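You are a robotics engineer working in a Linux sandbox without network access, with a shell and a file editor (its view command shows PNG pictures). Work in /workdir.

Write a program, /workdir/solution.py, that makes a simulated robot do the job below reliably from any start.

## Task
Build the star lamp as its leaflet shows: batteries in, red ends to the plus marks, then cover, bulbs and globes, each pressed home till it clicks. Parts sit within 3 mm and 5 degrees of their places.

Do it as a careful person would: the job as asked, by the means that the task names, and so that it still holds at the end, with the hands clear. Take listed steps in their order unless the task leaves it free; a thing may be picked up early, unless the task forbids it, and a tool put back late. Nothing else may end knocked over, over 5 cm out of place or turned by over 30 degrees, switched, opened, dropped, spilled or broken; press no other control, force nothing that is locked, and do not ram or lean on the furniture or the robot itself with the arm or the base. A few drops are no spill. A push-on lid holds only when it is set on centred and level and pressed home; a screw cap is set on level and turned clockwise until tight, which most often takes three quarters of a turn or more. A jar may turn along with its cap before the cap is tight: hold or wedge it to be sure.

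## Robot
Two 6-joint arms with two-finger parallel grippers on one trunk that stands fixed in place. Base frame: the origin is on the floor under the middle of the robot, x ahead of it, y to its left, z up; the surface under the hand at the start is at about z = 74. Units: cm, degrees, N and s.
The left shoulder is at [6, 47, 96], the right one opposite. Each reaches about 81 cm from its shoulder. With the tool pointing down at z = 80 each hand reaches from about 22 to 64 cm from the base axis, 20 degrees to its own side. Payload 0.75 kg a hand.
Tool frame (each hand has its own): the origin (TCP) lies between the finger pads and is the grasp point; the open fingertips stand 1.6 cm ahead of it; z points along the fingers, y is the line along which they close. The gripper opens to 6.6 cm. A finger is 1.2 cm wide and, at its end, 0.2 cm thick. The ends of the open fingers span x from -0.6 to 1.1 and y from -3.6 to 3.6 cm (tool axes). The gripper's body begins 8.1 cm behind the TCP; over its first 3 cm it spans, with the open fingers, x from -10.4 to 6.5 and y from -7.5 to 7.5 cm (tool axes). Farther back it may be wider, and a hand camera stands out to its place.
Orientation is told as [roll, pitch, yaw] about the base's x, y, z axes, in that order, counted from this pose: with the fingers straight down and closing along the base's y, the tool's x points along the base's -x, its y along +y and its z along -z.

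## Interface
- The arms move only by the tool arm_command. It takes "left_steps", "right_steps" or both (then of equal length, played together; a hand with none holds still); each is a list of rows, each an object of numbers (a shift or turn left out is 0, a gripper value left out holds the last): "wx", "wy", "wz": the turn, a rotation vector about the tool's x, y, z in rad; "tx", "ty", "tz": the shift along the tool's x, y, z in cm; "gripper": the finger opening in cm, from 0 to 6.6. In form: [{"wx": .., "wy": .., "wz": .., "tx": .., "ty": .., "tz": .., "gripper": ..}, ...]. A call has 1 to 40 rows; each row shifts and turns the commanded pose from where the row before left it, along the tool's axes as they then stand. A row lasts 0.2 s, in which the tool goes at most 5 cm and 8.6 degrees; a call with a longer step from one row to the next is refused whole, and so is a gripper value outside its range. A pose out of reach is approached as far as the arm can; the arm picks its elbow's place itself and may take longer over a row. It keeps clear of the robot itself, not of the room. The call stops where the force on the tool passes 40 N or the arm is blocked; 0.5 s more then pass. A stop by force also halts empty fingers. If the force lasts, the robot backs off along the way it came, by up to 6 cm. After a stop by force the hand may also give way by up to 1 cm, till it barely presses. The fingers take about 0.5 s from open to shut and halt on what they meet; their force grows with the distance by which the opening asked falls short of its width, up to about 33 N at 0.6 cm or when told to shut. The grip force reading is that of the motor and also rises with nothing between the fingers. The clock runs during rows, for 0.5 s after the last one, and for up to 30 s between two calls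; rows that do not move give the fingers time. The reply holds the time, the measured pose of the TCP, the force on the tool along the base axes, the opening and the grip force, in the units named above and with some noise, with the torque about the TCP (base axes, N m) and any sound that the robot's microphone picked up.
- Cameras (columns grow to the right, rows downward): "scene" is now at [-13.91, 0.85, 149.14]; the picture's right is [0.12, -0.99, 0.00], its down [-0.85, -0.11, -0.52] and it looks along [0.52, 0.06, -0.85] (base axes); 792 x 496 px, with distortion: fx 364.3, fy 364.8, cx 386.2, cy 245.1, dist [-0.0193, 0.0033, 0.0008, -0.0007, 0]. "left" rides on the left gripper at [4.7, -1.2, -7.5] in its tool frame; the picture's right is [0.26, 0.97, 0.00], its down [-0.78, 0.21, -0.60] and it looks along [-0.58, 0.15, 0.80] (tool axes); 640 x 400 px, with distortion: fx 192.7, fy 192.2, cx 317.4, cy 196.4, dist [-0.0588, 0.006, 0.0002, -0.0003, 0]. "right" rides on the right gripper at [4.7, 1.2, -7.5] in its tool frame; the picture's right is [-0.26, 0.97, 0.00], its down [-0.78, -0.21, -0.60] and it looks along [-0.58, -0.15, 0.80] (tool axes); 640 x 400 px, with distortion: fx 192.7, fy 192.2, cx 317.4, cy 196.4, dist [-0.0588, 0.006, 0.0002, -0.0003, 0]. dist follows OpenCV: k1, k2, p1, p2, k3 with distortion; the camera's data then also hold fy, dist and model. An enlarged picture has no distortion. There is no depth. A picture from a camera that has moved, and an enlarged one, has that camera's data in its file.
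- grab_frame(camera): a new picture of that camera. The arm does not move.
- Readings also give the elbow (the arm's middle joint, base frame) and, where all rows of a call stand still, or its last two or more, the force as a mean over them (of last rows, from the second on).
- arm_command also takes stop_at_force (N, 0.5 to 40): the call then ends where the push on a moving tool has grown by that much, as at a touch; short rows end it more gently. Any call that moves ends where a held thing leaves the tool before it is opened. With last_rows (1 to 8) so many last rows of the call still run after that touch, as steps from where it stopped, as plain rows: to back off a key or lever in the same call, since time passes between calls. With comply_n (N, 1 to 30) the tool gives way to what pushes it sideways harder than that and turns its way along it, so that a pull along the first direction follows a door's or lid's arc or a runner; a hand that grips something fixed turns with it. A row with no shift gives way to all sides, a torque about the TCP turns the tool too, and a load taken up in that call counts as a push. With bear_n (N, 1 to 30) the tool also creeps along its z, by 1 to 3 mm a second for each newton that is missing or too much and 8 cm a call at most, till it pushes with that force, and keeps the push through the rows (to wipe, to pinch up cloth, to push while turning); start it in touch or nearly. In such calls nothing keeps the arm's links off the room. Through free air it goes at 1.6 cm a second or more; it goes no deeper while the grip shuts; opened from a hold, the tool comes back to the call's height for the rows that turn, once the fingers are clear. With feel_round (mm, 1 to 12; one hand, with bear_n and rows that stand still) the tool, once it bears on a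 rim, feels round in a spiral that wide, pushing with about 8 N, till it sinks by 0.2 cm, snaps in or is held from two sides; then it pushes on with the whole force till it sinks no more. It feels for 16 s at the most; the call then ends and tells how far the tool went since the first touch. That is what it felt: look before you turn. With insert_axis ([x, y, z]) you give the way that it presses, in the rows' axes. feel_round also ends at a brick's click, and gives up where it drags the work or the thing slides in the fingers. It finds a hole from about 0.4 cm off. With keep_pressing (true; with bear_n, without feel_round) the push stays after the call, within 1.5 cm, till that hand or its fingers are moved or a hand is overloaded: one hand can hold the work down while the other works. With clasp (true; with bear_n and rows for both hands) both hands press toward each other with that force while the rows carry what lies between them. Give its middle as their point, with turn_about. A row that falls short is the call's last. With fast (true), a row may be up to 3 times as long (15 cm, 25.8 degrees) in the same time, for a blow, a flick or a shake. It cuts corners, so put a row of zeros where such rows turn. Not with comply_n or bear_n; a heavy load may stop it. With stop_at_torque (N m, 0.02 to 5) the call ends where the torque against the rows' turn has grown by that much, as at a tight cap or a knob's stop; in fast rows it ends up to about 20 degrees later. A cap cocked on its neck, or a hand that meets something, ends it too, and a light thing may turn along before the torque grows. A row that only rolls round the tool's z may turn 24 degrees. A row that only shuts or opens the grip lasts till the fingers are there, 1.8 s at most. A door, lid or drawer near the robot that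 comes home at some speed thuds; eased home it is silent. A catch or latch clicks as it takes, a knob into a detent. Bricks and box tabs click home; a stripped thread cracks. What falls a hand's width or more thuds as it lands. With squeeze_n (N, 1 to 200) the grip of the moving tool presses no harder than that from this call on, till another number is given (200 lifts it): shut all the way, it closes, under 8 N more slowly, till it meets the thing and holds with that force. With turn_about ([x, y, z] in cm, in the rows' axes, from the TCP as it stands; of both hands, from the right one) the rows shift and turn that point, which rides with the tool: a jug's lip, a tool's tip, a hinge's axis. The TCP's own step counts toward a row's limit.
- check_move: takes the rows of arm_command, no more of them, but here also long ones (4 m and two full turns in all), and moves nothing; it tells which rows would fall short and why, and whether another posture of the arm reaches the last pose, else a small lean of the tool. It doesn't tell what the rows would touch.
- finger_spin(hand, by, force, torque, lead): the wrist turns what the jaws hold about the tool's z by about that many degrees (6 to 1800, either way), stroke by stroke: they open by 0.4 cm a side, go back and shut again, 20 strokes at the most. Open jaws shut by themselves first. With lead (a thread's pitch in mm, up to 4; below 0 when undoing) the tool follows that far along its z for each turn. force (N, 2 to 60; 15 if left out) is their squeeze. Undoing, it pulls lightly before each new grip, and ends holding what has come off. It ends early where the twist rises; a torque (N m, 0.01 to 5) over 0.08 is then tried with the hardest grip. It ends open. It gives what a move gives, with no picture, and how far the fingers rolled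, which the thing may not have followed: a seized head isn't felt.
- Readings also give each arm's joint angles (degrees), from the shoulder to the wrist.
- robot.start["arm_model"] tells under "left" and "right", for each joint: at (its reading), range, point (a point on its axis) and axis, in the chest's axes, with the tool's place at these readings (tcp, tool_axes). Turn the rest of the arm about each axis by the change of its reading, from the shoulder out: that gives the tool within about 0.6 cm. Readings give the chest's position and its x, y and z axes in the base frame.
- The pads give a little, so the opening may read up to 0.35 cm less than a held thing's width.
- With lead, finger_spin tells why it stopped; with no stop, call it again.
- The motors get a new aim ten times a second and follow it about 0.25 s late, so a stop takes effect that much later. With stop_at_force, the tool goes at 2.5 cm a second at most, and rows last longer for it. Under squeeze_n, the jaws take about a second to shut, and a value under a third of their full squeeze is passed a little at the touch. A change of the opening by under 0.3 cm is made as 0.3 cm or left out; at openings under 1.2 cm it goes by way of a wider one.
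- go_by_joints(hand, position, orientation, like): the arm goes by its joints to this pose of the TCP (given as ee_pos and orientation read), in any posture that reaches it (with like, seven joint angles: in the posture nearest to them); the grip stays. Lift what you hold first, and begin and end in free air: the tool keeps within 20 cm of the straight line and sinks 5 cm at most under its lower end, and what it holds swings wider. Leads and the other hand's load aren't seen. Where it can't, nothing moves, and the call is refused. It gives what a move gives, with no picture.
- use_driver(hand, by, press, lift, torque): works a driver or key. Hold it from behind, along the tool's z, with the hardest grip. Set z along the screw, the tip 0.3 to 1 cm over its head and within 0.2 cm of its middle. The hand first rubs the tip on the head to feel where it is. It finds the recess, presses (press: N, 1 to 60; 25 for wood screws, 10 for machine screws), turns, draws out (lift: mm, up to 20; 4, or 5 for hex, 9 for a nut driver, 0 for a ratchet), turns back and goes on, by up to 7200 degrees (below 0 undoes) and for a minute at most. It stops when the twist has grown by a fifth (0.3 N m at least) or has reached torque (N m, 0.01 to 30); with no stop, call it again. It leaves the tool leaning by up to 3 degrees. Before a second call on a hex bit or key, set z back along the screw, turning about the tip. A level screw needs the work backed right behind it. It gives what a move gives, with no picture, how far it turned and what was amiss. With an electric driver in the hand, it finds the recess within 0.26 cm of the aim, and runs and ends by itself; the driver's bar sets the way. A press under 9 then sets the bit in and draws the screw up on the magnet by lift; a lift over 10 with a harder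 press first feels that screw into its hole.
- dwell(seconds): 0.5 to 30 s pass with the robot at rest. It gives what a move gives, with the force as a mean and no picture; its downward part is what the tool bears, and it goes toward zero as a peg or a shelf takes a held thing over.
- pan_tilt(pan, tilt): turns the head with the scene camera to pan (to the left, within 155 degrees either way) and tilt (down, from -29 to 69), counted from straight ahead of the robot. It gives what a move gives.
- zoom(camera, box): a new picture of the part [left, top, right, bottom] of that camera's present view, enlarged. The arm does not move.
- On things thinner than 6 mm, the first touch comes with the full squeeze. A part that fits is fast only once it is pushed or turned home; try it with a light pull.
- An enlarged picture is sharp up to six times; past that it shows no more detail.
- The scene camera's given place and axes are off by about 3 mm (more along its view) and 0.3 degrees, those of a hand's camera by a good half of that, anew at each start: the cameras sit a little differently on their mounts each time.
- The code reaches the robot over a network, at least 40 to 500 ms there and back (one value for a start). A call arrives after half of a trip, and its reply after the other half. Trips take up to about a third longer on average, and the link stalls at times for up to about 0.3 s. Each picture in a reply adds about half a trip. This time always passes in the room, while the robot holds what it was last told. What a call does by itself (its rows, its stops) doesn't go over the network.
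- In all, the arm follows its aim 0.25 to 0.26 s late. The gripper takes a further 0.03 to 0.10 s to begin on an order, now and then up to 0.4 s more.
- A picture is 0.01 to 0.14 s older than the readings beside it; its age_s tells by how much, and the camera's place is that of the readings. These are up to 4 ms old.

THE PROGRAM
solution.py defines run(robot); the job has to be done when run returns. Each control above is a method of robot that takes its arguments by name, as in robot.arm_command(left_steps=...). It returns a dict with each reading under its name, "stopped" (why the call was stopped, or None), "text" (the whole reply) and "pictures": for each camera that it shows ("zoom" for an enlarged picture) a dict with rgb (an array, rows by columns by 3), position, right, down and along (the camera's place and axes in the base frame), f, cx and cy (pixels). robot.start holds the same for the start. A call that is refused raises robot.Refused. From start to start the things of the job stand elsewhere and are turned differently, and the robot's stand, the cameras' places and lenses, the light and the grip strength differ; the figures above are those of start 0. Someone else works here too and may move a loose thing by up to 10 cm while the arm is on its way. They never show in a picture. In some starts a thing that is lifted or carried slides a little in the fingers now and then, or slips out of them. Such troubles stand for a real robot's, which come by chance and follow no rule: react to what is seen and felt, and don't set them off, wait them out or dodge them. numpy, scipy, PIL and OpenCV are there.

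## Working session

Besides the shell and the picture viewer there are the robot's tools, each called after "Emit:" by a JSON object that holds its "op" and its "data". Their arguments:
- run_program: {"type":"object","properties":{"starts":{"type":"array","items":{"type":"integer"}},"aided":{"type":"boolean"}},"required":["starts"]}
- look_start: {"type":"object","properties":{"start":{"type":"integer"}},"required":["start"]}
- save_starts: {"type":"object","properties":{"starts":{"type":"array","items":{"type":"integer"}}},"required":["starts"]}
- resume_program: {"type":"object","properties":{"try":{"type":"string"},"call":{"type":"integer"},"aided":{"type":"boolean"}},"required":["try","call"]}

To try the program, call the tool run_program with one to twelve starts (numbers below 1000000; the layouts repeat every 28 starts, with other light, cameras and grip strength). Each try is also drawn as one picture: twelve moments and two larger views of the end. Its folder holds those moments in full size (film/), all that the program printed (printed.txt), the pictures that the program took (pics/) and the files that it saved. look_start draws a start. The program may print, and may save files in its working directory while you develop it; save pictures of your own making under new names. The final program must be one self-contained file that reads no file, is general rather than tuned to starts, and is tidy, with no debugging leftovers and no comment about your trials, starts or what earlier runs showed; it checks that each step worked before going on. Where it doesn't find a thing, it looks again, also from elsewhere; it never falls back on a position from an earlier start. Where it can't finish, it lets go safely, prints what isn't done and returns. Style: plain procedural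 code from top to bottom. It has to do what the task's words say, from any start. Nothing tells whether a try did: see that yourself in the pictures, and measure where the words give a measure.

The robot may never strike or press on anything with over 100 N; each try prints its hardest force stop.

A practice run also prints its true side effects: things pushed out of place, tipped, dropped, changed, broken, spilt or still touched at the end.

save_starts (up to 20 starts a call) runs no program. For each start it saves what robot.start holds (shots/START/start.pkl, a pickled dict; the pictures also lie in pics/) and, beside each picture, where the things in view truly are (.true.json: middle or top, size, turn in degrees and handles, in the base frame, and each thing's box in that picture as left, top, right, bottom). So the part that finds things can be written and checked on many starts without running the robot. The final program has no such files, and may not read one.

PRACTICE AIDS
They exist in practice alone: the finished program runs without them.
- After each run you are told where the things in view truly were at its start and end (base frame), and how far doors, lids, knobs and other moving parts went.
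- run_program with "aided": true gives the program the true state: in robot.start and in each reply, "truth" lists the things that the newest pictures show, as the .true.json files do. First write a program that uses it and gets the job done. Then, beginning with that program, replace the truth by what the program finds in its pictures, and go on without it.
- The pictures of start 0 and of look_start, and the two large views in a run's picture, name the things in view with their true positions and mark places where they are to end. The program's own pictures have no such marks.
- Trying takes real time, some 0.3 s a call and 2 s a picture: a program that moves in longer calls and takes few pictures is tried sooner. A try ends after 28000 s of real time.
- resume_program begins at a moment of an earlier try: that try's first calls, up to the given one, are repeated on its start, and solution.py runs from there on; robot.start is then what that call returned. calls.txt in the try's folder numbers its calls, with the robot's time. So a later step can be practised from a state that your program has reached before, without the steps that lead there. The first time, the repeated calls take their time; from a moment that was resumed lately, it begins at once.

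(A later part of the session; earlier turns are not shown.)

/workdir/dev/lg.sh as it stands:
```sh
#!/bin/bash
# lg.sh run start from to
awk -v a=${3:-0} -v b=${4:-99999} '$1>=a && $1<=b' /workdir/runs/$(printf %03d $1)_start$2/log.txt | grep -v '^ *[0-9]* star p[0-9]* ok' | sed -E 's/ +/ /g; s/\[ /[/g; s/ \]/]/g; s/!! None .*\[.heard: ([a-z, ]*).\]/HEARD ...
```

```bash
cd /workdir; dev/lg.sh 27 2 80 150; echo; dev/lg.sh 27 3 100 226; echo;  dev/lg.sh 27 5 110 190
```

```text
 82 parts [('ba', [34.6, -26.8]), ('ba', [48.1, -43.5]), ('co', [47.8, -35.0]), ('bu', [3.5, -17.0]), ('bu', [45.9, 25.9]), ('bu', [41.3, 14.0]), ('bu
 82 PLAN battery [48.09 -43.49 75.33] right call 39 cost .7 pitch -69 tilt 21 open 3.0
 91 fit p22 battery 88 .98 [-.14 .14 .01 -.41 .02 .19]
 96 grasp right off [.09 .06 .03 .12 .13 -.08] width 1.3 of 1.43 ff 27.6
 98 fit p23 battery 46 .92 [.06 .01 -.06 .02 -1.15 -.26] in hand [.46 .01 1.22] [-.93 .01 -.38]
 103 fit p24 battery 40 .80 [-.01 -.02 .02 .04 .16 -.21] in hand [.45 -.01 1.25] [-.93 .01 -.38]
 103 fit p24 battery 41 .82 [-.14 -.01 .37 -0. .53 -.12] in hand [.46 -0. 1.23] [-.93 .01 -.37]
 106 lined [.03 .02 2.08 -.25 .1 -.2] [12.3, 7.3, -4.6] 1.3
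 107 dip [0. -0. 1.88 -.25 .1 -.3] [2.5, 1.7, 3.6] 1.3
 108 lean 5 [-.52 -.17 1.08 -1.23 .96 .45] [-4.5, -2.0, 3.4] 1.3
 110 lean 11 [-.87 -.26 .59 -1.88 1.56 .69] [-.5, 2.7, 9.3] 1.3
 111 lean 16 [-.97 -.33 .57 -2.19 1.62 1.13] [19.3, 14.6, 15.2] 1.3
 112 lean 20 [-1.47 -.82 -.06 -3.59 2.64 1.41] [3.0, 3.4, 16.2] 1.3
 113 lean 24 [-1.76 -.85 -.19 -4.03 3.18 1.2] [25.3, 21.2, 21.4] 1.24
 115 lean 0 [-1.86 -.67 -0. -4.14 3.17 1.3] [-.1, -.2, -.7] 1.15
 117 down [-1.83 -.8 2.61 -4.56 3.42 1.29] [1.1, .5, -5.4] 1.11
 117 INSERT battery False [0. 0. 0.] call 48 right tilt 18
 117 fit p27 battery 31 .70 [.38 -.06 -.48 .09 1.77 -.26] in hand [.84 -.06 .74] [-.94 .01 -.34]
 117 fit p27 battery 33 .75 [.3 -.05 -.15 .13 1.82 -.34] in hand [.87 -.05 .7] [-.94 .01 -.34]
 119 lined [.12 .15 2.68 .06 .03 .05] [-1.3, -1.0, 3.0] 1.11
 121 dip [-.05 -.03 1.68 -.26 .38 .18] [.9, 2.3, 3.8] 1.09
 122 lean 5 [-.54 -.27 .78 -1.34 1.44 .46] [2.1, 3.5, 2.5] 1.09
 123 lean 11 [-.64 -.31 .67 -1.55 1.52 .49] [13.0, 1.9, 11.7] 1.09
 124 lean 16 [-.71 -.4 .66 -1.84 1.4 .86] [23.3, 17.1, 15.0] 1.09
 126 lean 20 [-.86 -.53 .62 -2.27 1.75 .88] [18.2, 13.8, 19.5] 1.09
 127 lean 24 [-1.02 -.7 .6 -2.71 2.2 1.23] [21.4, 17.5, 21.5] 1.07
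 128 lean 0 [-1.04 -.67 .62 -2.7 2. 1.27] [12.3, 9.7, .8] 1.09
 130 down [-.98 -.62 2.52 -2.69 1.9 1.44] [4.5, 3.5, -6.1] 1.09
 130 INSERT battery False [0. 0. 0.] call 61 right tilt 18
 130 fit p30 battery 36 .80 [.2 .01 -.05 -.13 -.54 .46] in hand [1.07 -.05 .64] [-.94 .01 -.35]
 130 fit p30 battery 39 .87 [.1 .03 .16 -.09 -2.21 .27] in hand [1.09 -.02 .48] [-.93 .01 -.38]
 132 lined [.32 .06 2.35 -.34 -.01 .4] [16.0, 12.2, -6.0] 1.09
 133 dip [.09 -.11 1.46 -.5 .72 .09] [-13.6, -9.6, 3.0] 1.09
 135 down [.34 .03 1.02 .37 -.24 -.32] [-1.3, -1.5, 5.1] 1.09
 136 lean 5 [.28 .1 .96 .57 -.22 -.42] [9.1, 8.0, 6.6] 1.09
 137 lean 11 [.24 .05 .95 .56 -.13 -.59] [2.5, 15.2, 1.6] 1.07
 138 lean 16 [.08 -.1 .95 .34 .13 -.47] [21.7, 16.9, 15.3] 1.07
 140 lean 20 [-.11 -.27 .93 -.08 .38 -.56] [22.3, 17.7, 18.0] 1.07
 141 lean 24 [-.3 -.41 .89 -.4 .73 -.32] [26.3, 19.6, 2.1] 1.07
 142 lean 0 [-.49 -.56 .93 -.52 1. -.41] [-7.9, -5.2, -2.4] 1.07
 144 down [-.54 -.64 2.85 -.72 .99 -.41] [.6, .6, -6.7] 1.09
 144 INSERT battery False [.16 0. 0.] call 73 right tilt 22
 144 fit p33 battery 37 .82 [.01 -0. -.07 -.02 1.05 .03] in hand [1.1 -.03 .41] [-.93 .01 -.36]
 144 fit p33 battery 38 .84 [.15 -0. -.42 0. .94 .02] in hand [1.1 -.03 .43] [-.93 .01 -.36]
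 147 lined [.08 .17 2.95 .2 -.05 .25] [-14.1, -8.0, 2.0] 1.09
 149 dip [-.11 -.06 1.79 -.45 .56 .4] [-3.5, -2.7, 2.9] 1.09
 150 lean 5 [-.48 -.18 1.25 -.9 1.28 .47] [1.6, 2.4, 3.3] 1.07

 102 grasp right off [.09 .04 .21 .25 -.21 -.2] width 1.69 of 1.8 ff 32.7
 114 PLAN battery [5.71 -35.05 75.42] right call 54 cost .7 pitch -69 tilt 21 open 3.0
 119 fit p26 battery 88 .98 [-.08 .22 .01 -.04 -.08 .75]
 124 grasp right off [.02 .05 -.06 .15 -.19 -.14] width 1.3 of 1.43 ff 32.6
 126 fit p27 battery 57 1.00 [.01 .03 .01 .03 -.42 -.18] in hand [.58 .03 1.25] [-.93 .01 -.36]
 136 fit p28 battery 44 .77 [-.01 0. -0. -.05 .31 .07] in hand [.57 .04 1.25] [-.93 0. -.36]
 136 fit p28 battery 46 .81 [.13 0. -.36 -.06 -.01 .1] in hand [.56 .04 1.26] [-.93 0. -.36]
 138 lined [.1 .12 2.65 -.14 -.24 .41] [-9.5, -8.0, 2.7] 1.3
 139 dip [-.21 -.09 1.34 -.97 .94 .68] [-13.5, -12.1, 1.4] 1.3
 140 down [-.05 -.04 .43 -.19 .32 -.25] [3.3, 2.7, 3.5] 1.3
 142 lean 5 [-.2 -.18 .21 -.6 .68 -.2] [3.8, 5.2, 4.1] 1.3
 143 HEARD snap
 143 lean 11 [-.48 -.5 -.22 -1.31 1.41 -.11] [2.9, 3.8, 1.4] 1.3
 144 lean 0 [-.5 -.51 -.21 -1.41 1.6 -.14] [5.7, 6.1, -.1] 1.3
 144 INSERT battery True [0. 0. 0.] call 64 right tilt 21
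 145 lean 0 [-.5 -.51 -.21 -1.41 1.6 -.14] [12.3, 11.1, .9] 1.3
 145 fit p31 battery 54 .96 [-.06 -.04 .04 -.03 -.2 -.01] in hand [.5 -.01 1.3] [-.93 0. -.37]
 145 fit p31 battery 55 .98 [.2 -.05 -.69 -.03 -.39 0.] in hand [.5 -.01 1.31] [-.93 0. -.37]
 145 RESID battery [-.06 -.02 -.25 -1.8 1.63 .33]
 150 SLIDE [5.17 -.9] [46.19 -2.76]
 160 grasp right off [.1 .01 .11 .13 .01 .14] width 1.69 of 1.8 ff 33.4
 171 PLAN battery [41.73 -16.16 75.42] right call 95 cost .7 pitch 83 tilt 7 open 3.0
 177 fit p38 battery 84 .93 [-.01 .18 -.01 -.68 .02 .4]
 182 grasp right off [-.03 .01 -.12 -.22 .21 .05] width 1.3 of 1.43 ff 33.3
 183 fit p39 battery 49 .88 [-.02 .02 -.02 -.02 -.1 .01] in hand [.27 .02 1.01] [.99 0. -.12]
 186 fit p40 battery 46 .82 [.02 .02 -.01 -.05 .36 -.36] in hand [.29 .04 .99] [.99 -.01 -.12]
 186 fit p40 battery 47 .84 [.07 .02 .37 -.05 .53 -.36] in hand [.3 .04 .98] [.99 -.01 -.13]
 190 lined [.1 .02 2.19 .13 .2 .09] [12.2, 12.0, -4.1] 1.3
 191 dip [.06 -.07 1.74 -.08 .19 -.12] [2.9, 2.1, 3.0] 1.3
 192 lean 5 [-.29 -.13 1.22 -.49 .78 .14] [2.4, 3.4, 2.3] 1.3
 194 lean 11 [-.59 -.21 .73 -.91 1.16 .28] [9.4, 11.6, 9.2] 1.3
 195 lean 16 [-.63 -.28 .61 -1.01 1.16 .27] [3.6, 3.3, 13.7] 1.3
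 196 lean 20 [-.62 -.28 .6 -.91 .96 .34] [17.4, 19.2, 2.1] 1.3
 197 lean 24 [-.62 -.29 .6 -.8 .86 .32] [13.8, 15.4, 22.5] 1.3
 199 lean 0 [-.63 -.28 .62 -.8 .86 .32] [-1.0, -1.9, -1.3] 1.3
 201 down [-.5 -.11 3.08 -.39 .59 .26] [11.5, 11.8, -4.7] 1.3
 201 INSERT battery False [0. 0. 0.] call 104 right tilt 6
 201 fit p43 battery 49 .88 [0. -.01 0. .02 .1 .14] in hand [.3 .04 .98] [.99 -0. -.13]
 201 fit p43 battery 50 .89 [-.05 -.01 -.38 .02 .03 .14] in hand [.29 .03 1.] [.99 -0. -.13]
 203 lined [.23 .19 2.79 -0. -.2 .06] [-11.1, -13.0, 1.3] 1.3
 205 dip [-.03 .16 1.71 -.33 .48 .02] [1.4, 2.0, 3.1] 1.3
 206 lean 5 [-.48 -.14 .84 -1.16 1.45 .03] [1.8, 4.1, 2.6] 1.3
 208 lean 11 [-.55 -.18 .63 -1.26 1.45 .02] [1.3, 11.0, 12.9] 1.3
 209 lean 16 [-.55 -.18 .62 -1.16 1.35 0.] [15.5, 15.7, 17.8] 1.3
 210 lean 20 [-.56 -.19 .62 -.96 1.15 .06] [3.6, 4.7, 17.8] 1.3
 211 lean 24 [-.55 -.19 .6 -.86 1.05 .04] [19.6, 2.3, 25.4] 1.3
 213 lean 0 [-.57 -.2 .66 -.96 1.15 .06] [-5.4, -6.7, -1.3] 1.3
 214 down [-.73 -.23 2.61 -1.16 1.46 -.23] [.3, .2, -6.1] 1.3
 214 INSERT battery False [0. 0. 0.] call 118 right tilt 6
 214 fit p46 battery 51 .91 [-.01 0. -.03 .01 .14 .04] in hand [.29 .04 .97] [.99 -0. -.13]
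 217 lined [.21 .04 1.96 -.09 .08 .02] [11.2, 13.7, -3.1] 1.3
 219 dip [.09 -.05 1.55 -.4 .57 .09] [-2.4, -2.4, 2.5] 1.3
 220 down [.07 -0. .41 -0. .08 -.14] [5.1, 6.2, 5.2] 1.3
 221 lean 5 [-.05 -.09 .17 -.11 .27 -.13] [8.9, 9.7, 5.6] 1.3
 222 HEARD snap
 222 lean 11 [-.16 -.21 -.06 -.32 .56 -.09] [13.2, 14.1, 1.6] 1.3
 224 lean 0 [-.2 -.24 -.04 -.32 .66 -.08] [-5.5, -4.9, -2.8] 1.3
 224 INSERT battery True [.16 0. 0.] call 131 right tilt 7
 225 lean 0 [-.22 -.23 -.06 -.42 .76 -.06] [2.0, 2.5, -3.1] 1.3
 225 fit p49 battery 29 .52 [-0. 0. -.05 -.01 1.08 -.21] in hand [.28 .04 .92] [.99 -.01 -.15]
 225 fit p49 battery 30 .54 [.11 .02 .24 -.01 1.82 -.04] in hand [.35 .06 .82] [.99 -0. -.16]
 225 RESID battery [-.05 -.02 .06 -2.16 .6 -.03]

 117 PLAN battery [35.97 -2.8 74.4] right call 53 cost .5 pitch -69 tilt 21 open 3.0
 122 fit p26 battery 91 1.00 [-.03 .09 .02 -.46 -.39 -.04]
 128 grasp right off [.06 -.02 -.1 -.03 -.15 .08] width 1.3 of 1.43 ff 33.1
 130 fit p27 battery 55 1.00 [.03 .01 .03 .08 -.62 -.25] in hand [.61 .01 1.24] [-.93 0. -.37]
 134 fit p28 battery 41 .75 [-.02 -0. .02 -.06 .33 .12] in hand [.59 .01 1.26] [-.93 0. -.36]
 134 fit p28 battery 42 .76 [.12 -0. -.33 -.04 -.32 .07] in hand [.58 0. 1.28] [-.93 0. -.37]
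 136 lined [.1 .05 2.59 -.28 -.05 -.1] [-15.5, -9.8, 2.6] 1.3
 138 dip [.06 .11 1.8 -.25 .14 .1] [3.4, 2.1, 3.3] 1.3
 139 lean 5 [-.41 -.07 1.01 -.89 1.02 .55] [2.5, 2.0, 2.7] 1.3
 141 lean 11 [-.8 -.11 .51 -1.26 1.52 1.15] [12.4, 9.8, 11.1] 1.3
 142 lean 16 [-1.02 -.11 .49 -1.34 1.82 1.67] [23.3, 18.3, 15.7] 1.31
 144 lean 20 [-1.29 -.17 .39 -1.72 2.3 1.85] [6.5, 6.1, 14.0] 1.31
 145 lean 24 [-1.71 -.6 -.09 -2.66 3.29 2.09] [26.8, 19.0, 21.6] 1.3
 146 lean 0 [-1.75 -.53 .05 -2.46 3.29 2.3] [-1.8, -6.7, -.9] 1.3
 148 down [-1.61 -.36 2.73 -2.12 2.96 2.33] [12.3, 8.4, -5.7] 1.3
 148 INSERT battery False [0. 0. 0.] call 63 right tilt 20
 148 fit p31 battery 44 .81 [.2 -.05 -.2 -.04 .49 .11] in hand [.78 -.05 1.08] [-.93 -0. -.36]
 153 lined [.11 .05 2.35 -.18 .26 -.13] [-15.7, -1.3, 1.6] 1.3
 154 dip [-.08 -.11 1.41 -.65 .84 -.09] [-15.5, -1.6, 2.4] 1.3
 156 down [.23 -.02 .97 .33 -.2 -.16] [2.7, .3, 5.4] 1.3
 157 lean 5 [-.26 -.14 .25 -.12 .57 .16] [6.0, 4.1, 6.5] 1.3
 158 lean 11 [-.32 -.15 .21 -.1 .59 .67] [19.1, 13.2, 11.0] 1.3
 160 lean 16 [-.52 -.25 .15 -.39 .8 1.05] [18.3, 12.7, 15.6] 1.3
 161 lean 20 [-.67 -.35 .08 -.68 1.1 1.26] [19.0, 14.6, 19.5] 1.3
 162 lean 24 [-.86 -.47 .08 -.97 1.3 1.53] [23.8, 18.1, 22.3] 1.3
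 164 lean 0 [-.86 -.45 .15 -.77 1.11 1.57] [9.8, 5.8, 1.8] 1.3
 166 down [-.8 -.49 2.66 -.71 .91 1.54] [6.8, 5.0, -5.4] 1.3
 166 INSERT battery False [0. 0. 0.] call 75 right tilt 22
 166 fit p34 battery 34 .65 [.19 -.01 -.25 .39 .65 -1.07] in hand [.98 -.06 .83] [-.94 .02 -.35]
 166 fit p34 battery 35 .67 [.06 -.02 .1 .34 .89 -.95] in hand [.98 -.06 .81] [-.94 .02 -.35]
 174 lined [.1 .06 2.05 -.01 .3 -.04] [.2, -.3, 2.5] 1.3
 175 dip [-.15 -.06 1.21 -.46 .81 .26] [-9.1, -6.6, 2.0] 1.3
 176 down [-.07 .07 .49 -.06 .6 .01] [-7.7, -5.1, 5.4] 1.3
 178 lean 5 [-.24 .07 .45 -.43 1.09 .08] [4.1, 3.9, 9.0] 1.3
 179 lean 11 [-.39 .03 .43 -.6 1.47 .12] [4.4, 4.3, 11.3] 1.3
 181 lean 16 [-.52 -.09 .39 -1.08 1.79 .31] [17.4, 13.9, 16.4] 1.3
 182 lean 20 [-.72 -.24 .34 -1.55 2.3 .57] [19.2, 14.5, 19.1] 1.3
 184 lean 24 [-1. -.5 .35 -2.3 3.03 .69] [9.8, 6.4, 23.4] 1.3
 185 lean 0 [-1.06 -.54 .44 -2.29 3.12 .52] [-1.6, -7.8, -.4] 1.3
 187 down [-1.2 -.55 2.52 -2.39 3.48 .6] [6.7, 3.3, -6.0] 1.3
 187 INSERT battery False [.16 0. 0.] call 90 right tilt 18
 187 fit p37 battery 39 .76 [-0. .01 .01 .11 -.83 -.41] in hand [.98 -.05 .83] [-.93 .02 -.36]
```

```bash
cd /workdir; sed -i 's/s\/0\\.(\[0-9\])\/.\\1\/g/s\/\\b0\\.([0-9])\/.\\1\/g/' dev/lg.sh; cat dev/lg.sh; dev/lg.sh 27 2 104 130 | grep -v fit; dev/lg.sh 27 3 137 146| grep -v fit; dev/lg.sh 27 3 189 224| grep -v fit; for s in 16 17 19; do echo == $s; dev/lg.sh 27 $s 0 345 | grep -E 'lean|lined|dip|down|INSERT|HEARD|STOP' | head -34; done
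```

```text
#!/bin/bash
# lg.sh run start from to
awk -v a=${3:-0} -v b=${4:-99999} '$1>=a && $1<=b' /workdir/runs/$(printf %03d $1)_start$2/log.txt | grep -v '^ *[0-9]* star p[0-9]* ok' | sed -E 's/ +/ /g; s/\[ /[/g; s/ \]/]/g; s/!! None .*\[.heard: ([a-z, ]*).\]/HEARD \1/; s/!! stopped.*/STOP/; s/\b0\.([0-9])/.\1/g' | cut -c1-${5:-150}
 106 lined [.03 .02 2.08 -.25 .1 -.2] [12.3, 7.3, -4.6] 1.3
 107 dip [0. -0. 1.88 -.25 .1 -.3] [2.5, 1.7, 3.6] 1.3
 108 lean 5 [-.52 -.17 1.08 -1.23 .96 .45] [-4.5, -2.0, 3.4] 1.3
 110 lean 11 [-.87 -.26 .59 -1.88 1.56 .69] [-.5, 2.7, 9.3] 1.3
 111 lean 16 [-.97 -.33 .57 -2.19 1.62 1.13] [19.3, 14.6, 15.2] 1.3
 112 lean 20 [-1.47 -.82 -.06 -3.59 2.64 1.41] [3.0, 3.4, 16.2] 1.3
 113 lean 24 [-1.76 -.85 -.19 -4.03 3.18 1.2] [25.3, 21.2, 21.4] 1.24
 115 lean 0 [-1.86 -.67 -0. -4.14 3.17 1.3] [-.1, -.2, -.7] 1.15
 117 down [-1.83 -.8 2.61 -4.56 3.42 1.29] [1.1, .5, -5.4] 1.11
 117 INSERT battery False [0. 0. 0.] call 48 right tilt 18
 119 lined [.12 .15 2.68 .06 .03 .05] [-1.3, -1.0, 3.0] 1.11
 121 dip [-.05 -.03 1.68 -.26 .38 .18] [.9, 2.3, 3.8] 1.09
 122 lean 5 [-.54 -.27 .78 -1.34 1.44 .46] [2.1, 3.5, 2.5] 1.09
 123 lean 11 [-.64 -.31 .67 -1.55 1.52 .49] [13.0, 10.9, 11.7] 1.09
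 124 lean 16 [-.71 -.4 .66 -1.84 1.4 .86] [23.3, 17.1, 15.0] 1.09
 126 lean 20 [-.86 -.53 .62 -2.27 1.75 .88] [18.2, 13.8, 19.5] 1.09
 127 lean 24 [-1.02 -.7 .6 -2.71 2.2 1.23] [21.4, 17.5, 21.5] 1.07
 128 lean 0 [-1.04 -.67 .62 -2.7 2. 1.27] [12.3, 9.7, .8] 1.09
 130 down [-.98 -.62 2.52 -2.69 1.9 1.44] [4.5, 3.5, -6.1] 1.09
 130 INSERT battery False [0. 0. 0.] call 61 right tilt 18
 138 lined [.1 .12 2.65 -.14 -.24 .41] [-9.5, -8.0, 2.7] 1.3
 139 dip [-.21 -.09 1.34 -.97 .94 .68] [-13.5, -12.1, 1.4] 1.3
 140 down [-.05 -.04 .43 -.19 .32 -.25] [3.3, 2.7, 3.5] 1.3
 142 lean 5 [-.2 -.18 .21 -.6 .68 -.2] [3.8, 5.2, 4.1] 1.3
 143 HEARD snap
 143 lean 11 [-.48 -.5 -.22 -1.31 1.41 -.11] [2.9, 3.8, 10.4] 1.3
 144 lean 0 [-.5 -.51 -.21 -1.41 1.6 -.14] [5.7, 6.1, -.1] 1.3
 144 INSERT battery True [0. 0. 0.] call 64 right tilt 21
 145 lean 0 [-.5 -.51 -.21 -1.41 1.6 -.14] [12.3, 11.1, .9] 1.3
 145 RESID battery [-.06 -.02 -.25 -1.8 1.63 .33]
 190 lined [.1 .02 2.19 .13 .2 .09] [12.2, 12.0, -4.1] 1.3
 191 dip [.06 -.07 1.74 -.08 .19 -.12] [2.9, 2.1, 3.0] 1.3
 192 lean 5 [-.29 -.13 1.22 -.49 .78 .14] [2.4, 3.4, 2.3] 1.3
 194 lean 11 [-.59 -.21 .73 -.91 1.16 .28] [9.4, 11.6, 9.2] 1.3
 195 lean 16 [-.63 -.28 .61 -1.01 1.16 .27] [3.6, 3.3, 13.7] 1.3
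 196 lean 20 [-.62 -.28 .6 -.91 .96 .34] [17.4, 19.2, 20.1] 1.3
 197 lean 24 [-.62 -.29 .6 -.8 .86 .32] [13.8, 15.4, 22.5] 1.3
 199 lean 0 [-.63 -.28 .62 -.8 .86 .32] [-1.0, -1.9, -1.3] 1.3
 201 down [-.5 -.11 3.08 -.39 .59 .26] [11.5, 11.8, -4.7] 1.3
 201 INSERT battery False [0. 0. 0.] call 104 right tilt 6
 203 lined [.23 .19 2.79 -0. -.2 .06] [-11.1, -13.0, 1.3] 1.3
 205 dip [-.03 .16 1.71 -.33 .48 .02] [1.4, 2.0, 3.1] 1.3
 206 lean 5 [-.48 -.14 .84 -1.16 1.45 .03] [1.8, 4.1, 2.6] 1.3
 208 lean 11 [-.55 -.18 .63 -1.26 1.45 .02] [10.3, 11.0, 12.9] 1.3
 209 lean 16 [-.55 -.18 .62 -1.16 1.35 0.] [15.5, 15.7, 17.8] 1.3
 210 lean 20 [-.56 -.19 .62 -.96 1.15 .06] [3.6, 4.7, 17.8] 1.3
 211 lean 24 [-.55 -.19 .6 -.86 1.05 .04] [19.6, 20.3, 25.4] 1.3
 213 lean 0 [-.57 -.2 .66 -.96 1.15 .06] [-5.4, -6.7, -1.3] 1.3
 214 down [-.73 -.23 2.61 -1.16 1.46 -.23] [.3, .2, -6.1] 1.3
 214 INSERT battery False [0. 0. 0.] call 118 right tilt 6
 217 lined [.21 .04 1.96 -.09 .08 .02] [11.2, 13.7, -3.1] 1.3
 219 dip [.09 -.05 1.55 -.4 .57 .09] [-2.4, -2.4, 2.5] 1.3
 220 down [.07 -0. .41 -0. .08 -.14] [5.1, 6.2, 5.2] 1.3
 221 lean 5 [-.05 -.09 .17 -.11 .27 -.13] [8.9, 9.7, 5.6] 1.3
 222 HEARD snap
 222 lean 11 [-.16 -.21 -.06 -.32 .56 -.09] [13.2, 14.1, 10.6] 1.3
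 224 lean 0 [-.2 -.24 -.04 -.32 .66 -.08] [-5.5, -4.9, -2.8] 1.3
 224 INSERT battery True [.16 0. 0.] call 131 right tilt 7
== 16
 111 lined [.09 .12 2.54 .24 .28 -.13] [12.4, 7.3, -2.3] 1.3
 113 dip [-.4 -.16 1.13 -.38 1.03 -.29] [4.2, 2.1, 3.4] 1.3
 114 down [-0. -.01 .37 .13 -.02 .17] [-.9, -.5, 2.7] 1.3
 116 lean 5 [-.28 -.24 -.15 -.38 .15 .43] [.3, .6, 4.4] 1.3
 117 HEARD snap
 117 lean 11 [-.32 -.31 -.24 -.68 .14 .53] [14.0, 10.2, 10.7] 1.31
 118 lean 0 [-.32 -.3 -.27 -.67 .05 .5] [1.7, .6, 1.3] 1.3
 118 INSERT battery True [0. 0. 0.] call 48 right tilt 19
 120 lean 0 [-.3 -.28 -.28 -.67 -.15 .64] [6.9, 4.1, .9] 1.3
 148 lined [.2 .18 2.28 .15 -.09 -.18] [15.5, 9.3, -2.5] 1.3
 149 dip [-.12 .06 1.12 -.33 .79 -.16] [-7.6, -5.4, 1.7] 1.3
 150 down [-0. .03 .27 .04 0. -.17] [9.2, 4.8, 5.0] 1.3
 152 lean 5 [-.03 .01 .19 -.16 .01 -.27] [9.6, 7.5, 5.2] 1.3
 153 lean 11 [-.09 -.04 .1 -.26 .01 -.37] [7.9, 6.6, 11.2] 1.3
 154 lean 16 [-.09 -.05 .09 -.35 .02 -.47] [15.7, 11.1, 15.9] 1.3
 156 lean 20 [-.09 -.06 .09 -.35 -.08 -.49] [14.1, 9.7, 19.4] 1.3
 157 STOP
 179 lined [.09 .01 2.24 -.36 .13 .36] [-9.5, -6.6, 1.8] 1.3
 180 dip [.11 -.03 1.71 -.27 .23 .38] [.8, 1.4, 3.2] 1.3
 182 lean 5 [-.11 -.18 1.22 -.79 .89 .46] [3.2, 2.2, 6.7] 1.3
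 183 lean 11 [-.35 -.28 1.02 -1.31 1.25 .95] [1.7, .9, 11.1] 1.31
 184 lean 16 [-.6 -.41 .75 -1.93 1.72 1.26] [3.6, 3.0, 15.1] 1.31
 186 lean 20 [-.81 -.5 .74 -2.24 2.19 1.37] [2.0, 2.5, 17.9] 1.3
 187 lean 24 [-.82 -.52 .74 -2.35 2.19 1.47] [8.6, 8.1, 20.3] 1.3
 188 lean 0 [-.82 -.45 .74 -2.25 2.19 1.47] [2.3, 1.3, -1.6] 1.3
 190 down [-.74 -.44 2.82 -2.33 2.09 1.66] [-1.4, -1.5, -6.5] 1.3
 190 INSERT battery False [0. 0. 0.] call 106 right tilt 15
 241 lined [.07 .12 2.45 -.07 .25 .12] [-15.8, -12.1, 1.5] 1.3
 243 dip [-.08 -.09 1.56 -.67 .66 .15] [-15.9, -10.8, 1.4] 1.3
 244 down [.06 .06 .58 .01 -.05 -.03] [-1.4, -.5, 3.2] 1.3
 246 lean 5 [-.05 .03 .31 .11 .04 .08] [.2, 1.1, 5.8] 1.3
 247 lean 11 [-.12 -.07 -.09 -.09 .14 .18] [-7.0, -4.7, 10.2] 1.31
 248 lean 0 [-.13 -.04 -.1 -.09 .14 .18] [.7, -.6, -.9] 1.3
 248 INSERT battery True [0. 0. 0.] call 145 right tilt 6
== 17
 175 lined [.1 .09 2.21 .01 -.06 .01] [17.3, 10.6, -3.5] 1.29
 176 dip [-.44 -.07 1.13 -.72 .47 .22] [-16.9, -11.4, 2.1] 1.29
 178 down [-.05 -.07 .62 -.01 -.07 -.1] [-7.0, -6.2, 3.8] 1.29
 179 lean 5 [-.25 -.21 .24 -.52 .09 -.03] [14.0, 10.3, 3.5] 1.32
 181 HEARD snap
 181 lean 11 [-.4 -.36 .03 -.92 .17 -.09] [23.4, 17.6, 12.1] 1.29
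 182 lean 0 [-.4 -.34 0. -.81 .09 -.23] [1.6, .4, .3] 1.32
 182 INSERT battery True [0. 0. 0.] call 66 right tilt 22
 184 lean 0 [-.41 -.34 .01 -.81 .09 -.23] [-.3, -.7, -1.5] 1.32
 332 lined [.02 -.03 2.05 -.17 .25 -.02] [10.2, 7.6, -2.6] 1.32
 334 dip [-.6 -.21 .88 -.47 .63 -.13] [13.6, 11.6, 3.1] 1.29
 335 lean 5 [-1. -.61 .8 -.38 .24 -.14] [20.5, 15.2, 8.7] 1.29
 337 lean 11 [-2.03 -1.66 -.09 -1.59 1.21 -.2] [20.6, 15.4, 8.9] 1.29
 338 lean 16 [-3.2 -2.73 -.09 -2.29 1.5 -.34] [21.4, 16.5, 14.4] 1.29
 340 HEARD snap
 340 lean 20 [-4.71 -4.05 -.19 -3.19 2.38 -.45] [21.8, 18.1, 16.6] 1.29
 341 lean 0 [-5.38 -4.64 -.19 -3.87 2.6 -.71] [12.1, 9.3, -6.4] 1.32
 341 INSERT battery True [0. 0. 0.] call 147 right tilt 13
 342 lean 0 [-6.17 -5.37 -.17 -4.46 2.61 -.72] [14.5, 10.5, -5.1] 1.32
== 19
 217 lined [.14 -.09 2.42 -.09 .25 -.09] [-17.6, 13.6, 1.4] 1.32
 218 dip [-.1 .08 1.51 .56 1. -.09] [-10.9, 8.5, 1.1] 1.32
 220 down [.16 -.03 .61 -.18 -.23 .17] [7.6, -5.2, 2.0] 1.32
 221 lean 5 [0. -.02 .3 -.19 -.13 .12] [11.3, -9.2, 5.3] 1.32
 222 HEARD snap
 222 lean 11 [-.23 .19 -.08 .24 .25 -.06] [-6.0, 3.9, 8.1] 1.32
 224 lean 0 [-.21 .17 -.09 .14 .26 -.06] [3.4, -2.3, 2.1] 1.32
 224 INSERT battery True [0. 0. 0.] call 102 left tilt 11
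 225 lean 0 [-.21 .17 -.08 .14 .26 -.06] [3.4, -2.9, -.3] 1.32
 293 lined [.07 -.02 2.22 .04 -.01 -.07] [13.3, -7.7, -2.0] 1.32
 294 dip [-.15 .11 1.36 .44 .55 .04] [4.8, -2.4, 3.5] 1.32
 296 down [-.02 .01 .54 -.11 -.19 .1] [2.2, -1.3, 4.7] 1.32
 297 lean 5 [-.03 .03 .18 -.24 -.38 .2] [12.7, -9.0, 6.2] 1.32
 298 HEARD snap
 298 lean 11 [-.14 .17 -.13 .17 -.38 -.12] [.9, -1.4, 12.4] 1.32
 299 lean 0 [-.15 .18 -.09 .37 -.29 -.12] [-15.8, 10.5, -3.0] 1.32
 299 INSERT battery True [0. 0. 0.] call 145 left tilt 13
 301 lean 0 [-.16 .18 -.08 .38 -.29 -.22] [-5.0, 2.8, -2.6] 1.32
```

```bash
cd /workdir; dev/lg.sh 27 17 85 120 190; echo ...; dev/lg.sh 27 17 186 256 190;  echo == 19; dev/lg.sh 27 19 110 180 190; echo ...; dev/lg.sh 27 19 360 420 190;
```

```text
 92 parts [('ba', [30.5, -14.1]), ('ba', [46.6, -39.5]), ('co', [40.3, -27.8]), ('bu', [40.1, 25.5]), ('bu', [37.4, 20.3]), ('bu', [49.0, 29.5]), ('bu', [45.7, 26.8]), ('bu', [28.1, 10.7]), 
 92 PLAN battery [30.45 -14.11 74.39] right call 39 cost .8 pitch -69 tilt 21 open 3.0
 108 fit p22 battery 88 .97 [-.02 -.35 .02 .26 .26 -.15]
 116 grasp right off [-.13 -.57 1.38 -1.06 .41 -1.28] width .0 of 1.43 ff 23.5
 116 PRINT Setback: the fingers did not get hold. call 46
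...
 190 PLAN battery [30.14 -14.58 74.39] right call 86 cost 3.0 pitch -62 tilt 28 open 3.0
 203 fit p37 battery 89 .98 [.05 -.22 .01 .21 .04 .24]
 203 fit p37 battery 90 .99 [-.13 .35 .01 .22 .1 .25]
 212 grasp right off [-.19 -.72 6.6 -2.6 .84 -.04] width .0 of 1.43 ff 23.6
 212 PRINT Setback: the fingers did not get hold. call 96
 222 parts [('ba', [30.3, -14.5]), ('co', [40.5, -27.8]), ('bu', [40.5, 25.7]), ('bu', [37.5, 20.3]), ('bu', [49.2, 29.9]), ('bu', [45.9, 26.4]), ('bu', [28.1, 10.7]), ('gl', [60.7, 24.5]), 
 222 PLAN battery [30.28 -14.54 74.46] right call 104 cost 2.1 pitch 76 tilt 14 open 3.0
 233 fit p44 battery 86 .95 [.13 -.25 -.03 .24 .37 .41]
 244 grasp right off [.12 .21 .19 .93 -.14 .14] width 1.29 of 1.43 ff 29.8
 246 fit p45 battery 53 .95 [.09 .04 -.08 .09 -.58 .24] in hand [.37 .04 1.32] [.97 .01 -.23]
 254 fit p46 battery 16 .31 [-.15 -.02 -.21 -.03 1.92 -.25] in hand [.22 .01 1.1] [.97 0. -.26]
 254 fit p46 battery 22 .43 [-.08 -0. -.1 -.05 2.39 -.13] in hand [.21 .03 .83] [.96 0. -.27]
 254 PRINT Setback: the battery is not in the fingers as it should be. call 117
== 19
 129 LAID battery [29.96 12.07 74.53]
 129 PLAN battery [29.96 12.07 74.53] left call 56 cost .3 pitch 104 tilt 14 open 3.0
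 138 fit p24 battery 89 .98 [-.01 .21 .11 .21 -1.06 .86]
 144 grasp left off [-.01 0. 1.27 .53 -.21 -.74] width .0 of 1.43 ff 20.0
 144 PRINT Setback: the fingers did not get hold. call 63
 158 parts [('ba', [49.2, -19.1]), ('ba', [30.0, 6.4]), ('co', [46.2, -27.8]), ('bu', [33.2, 3.4]), ('bu', [39.4, 27.6]), ('bu', [49.3, 36.4]), ('bu', [46.9, 46.1]), ('bu', [41.3, 47.0]), ('
 158 PLAN battery [29.98 6.43 74.52] left call 74 cost .3 pitch 104 tilt 14 open 3.0
 172 fit p31 battery 89 .98 [-.08 .46 .12 .31 -1.02 .32]
 178 grasp left off [.1 -.26 1.21 -.34 -.72 -.86] width .0 of 1.43 ff 20.0
 178 PRINT Setback: the fingers did not get hold. call 82
...
 365 grasp left off [.07 -.05 -.05 -.08 -.19 -.23] width 1.63 of 1.8 ff 25.7
 366 fit p59 cover 73 .96 [.04 -.03 .05 .32 .05 .12] in hand [.26 -.03 1.9] [.24 0. -.97]
 379 fit p60 cover 65 .84 [-.01 -.01 .01 .21 .41 .04] in hand [.25 -.03 1.91] [.23 .01 -.97]
 383 lined [.1 -.12 .87 0. .13 -.41] [7.3, -6.3, 2.2] 1.63
 384 dip [-.11 .07 .31 .37 .51 -.07] [-4.2, 3.3, 5.2] 1.63
 386 lean 5 [-.13 .1 .26 .36 .5 .12] [16.2, -12.0, 9.5] 1.63
 387 lean 11 [-.14 .12 .27 .36 .5 .12] [17.8, -12.9, 12.0] 1.63
 388 lean 16 [-.15 .13 .28 .24 .31 .17] [20.3, -15.1, 14.7] 1.63
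 390 lean 20 [-.16 .13 .27 .13 .22 .13] [24.1, -18.3, 20.1] 1.63
 391 STOP
 391 PRINT Setback: the left arm was stopped: stopped in row 3 (left hand): the force on the tool passed its limit at 40 N (the readings are from after the stop); the commanded pose is now t
 404 parts [('bu', [33.3, 3.3]), ('bu', [49.7, 36.0]), ('bu', [40.0, 27.8]), ('bu', [47.5, 45.6]), ('bu', [41.8, 46.6]), ('gl', [60.3, -26.8]), ('gl', [62.7, 38.2]), ('gl', [54.5, -26.8]), (
 418 fit p69 cover 33 .42 [.04 -.01 .27 .42 .83 -.11] in hand [.3 -.04 2.18] [.22 .01 -.98]
 418 fit p69 cover 34 .44 [.13 -.01 -.07 .43 1.03 -.18] in hand [.28 -.04 2.23] [.22 .01 -.98]
 418 PRINT Setback: the cover is not in the fingers as it should be. call 221
```

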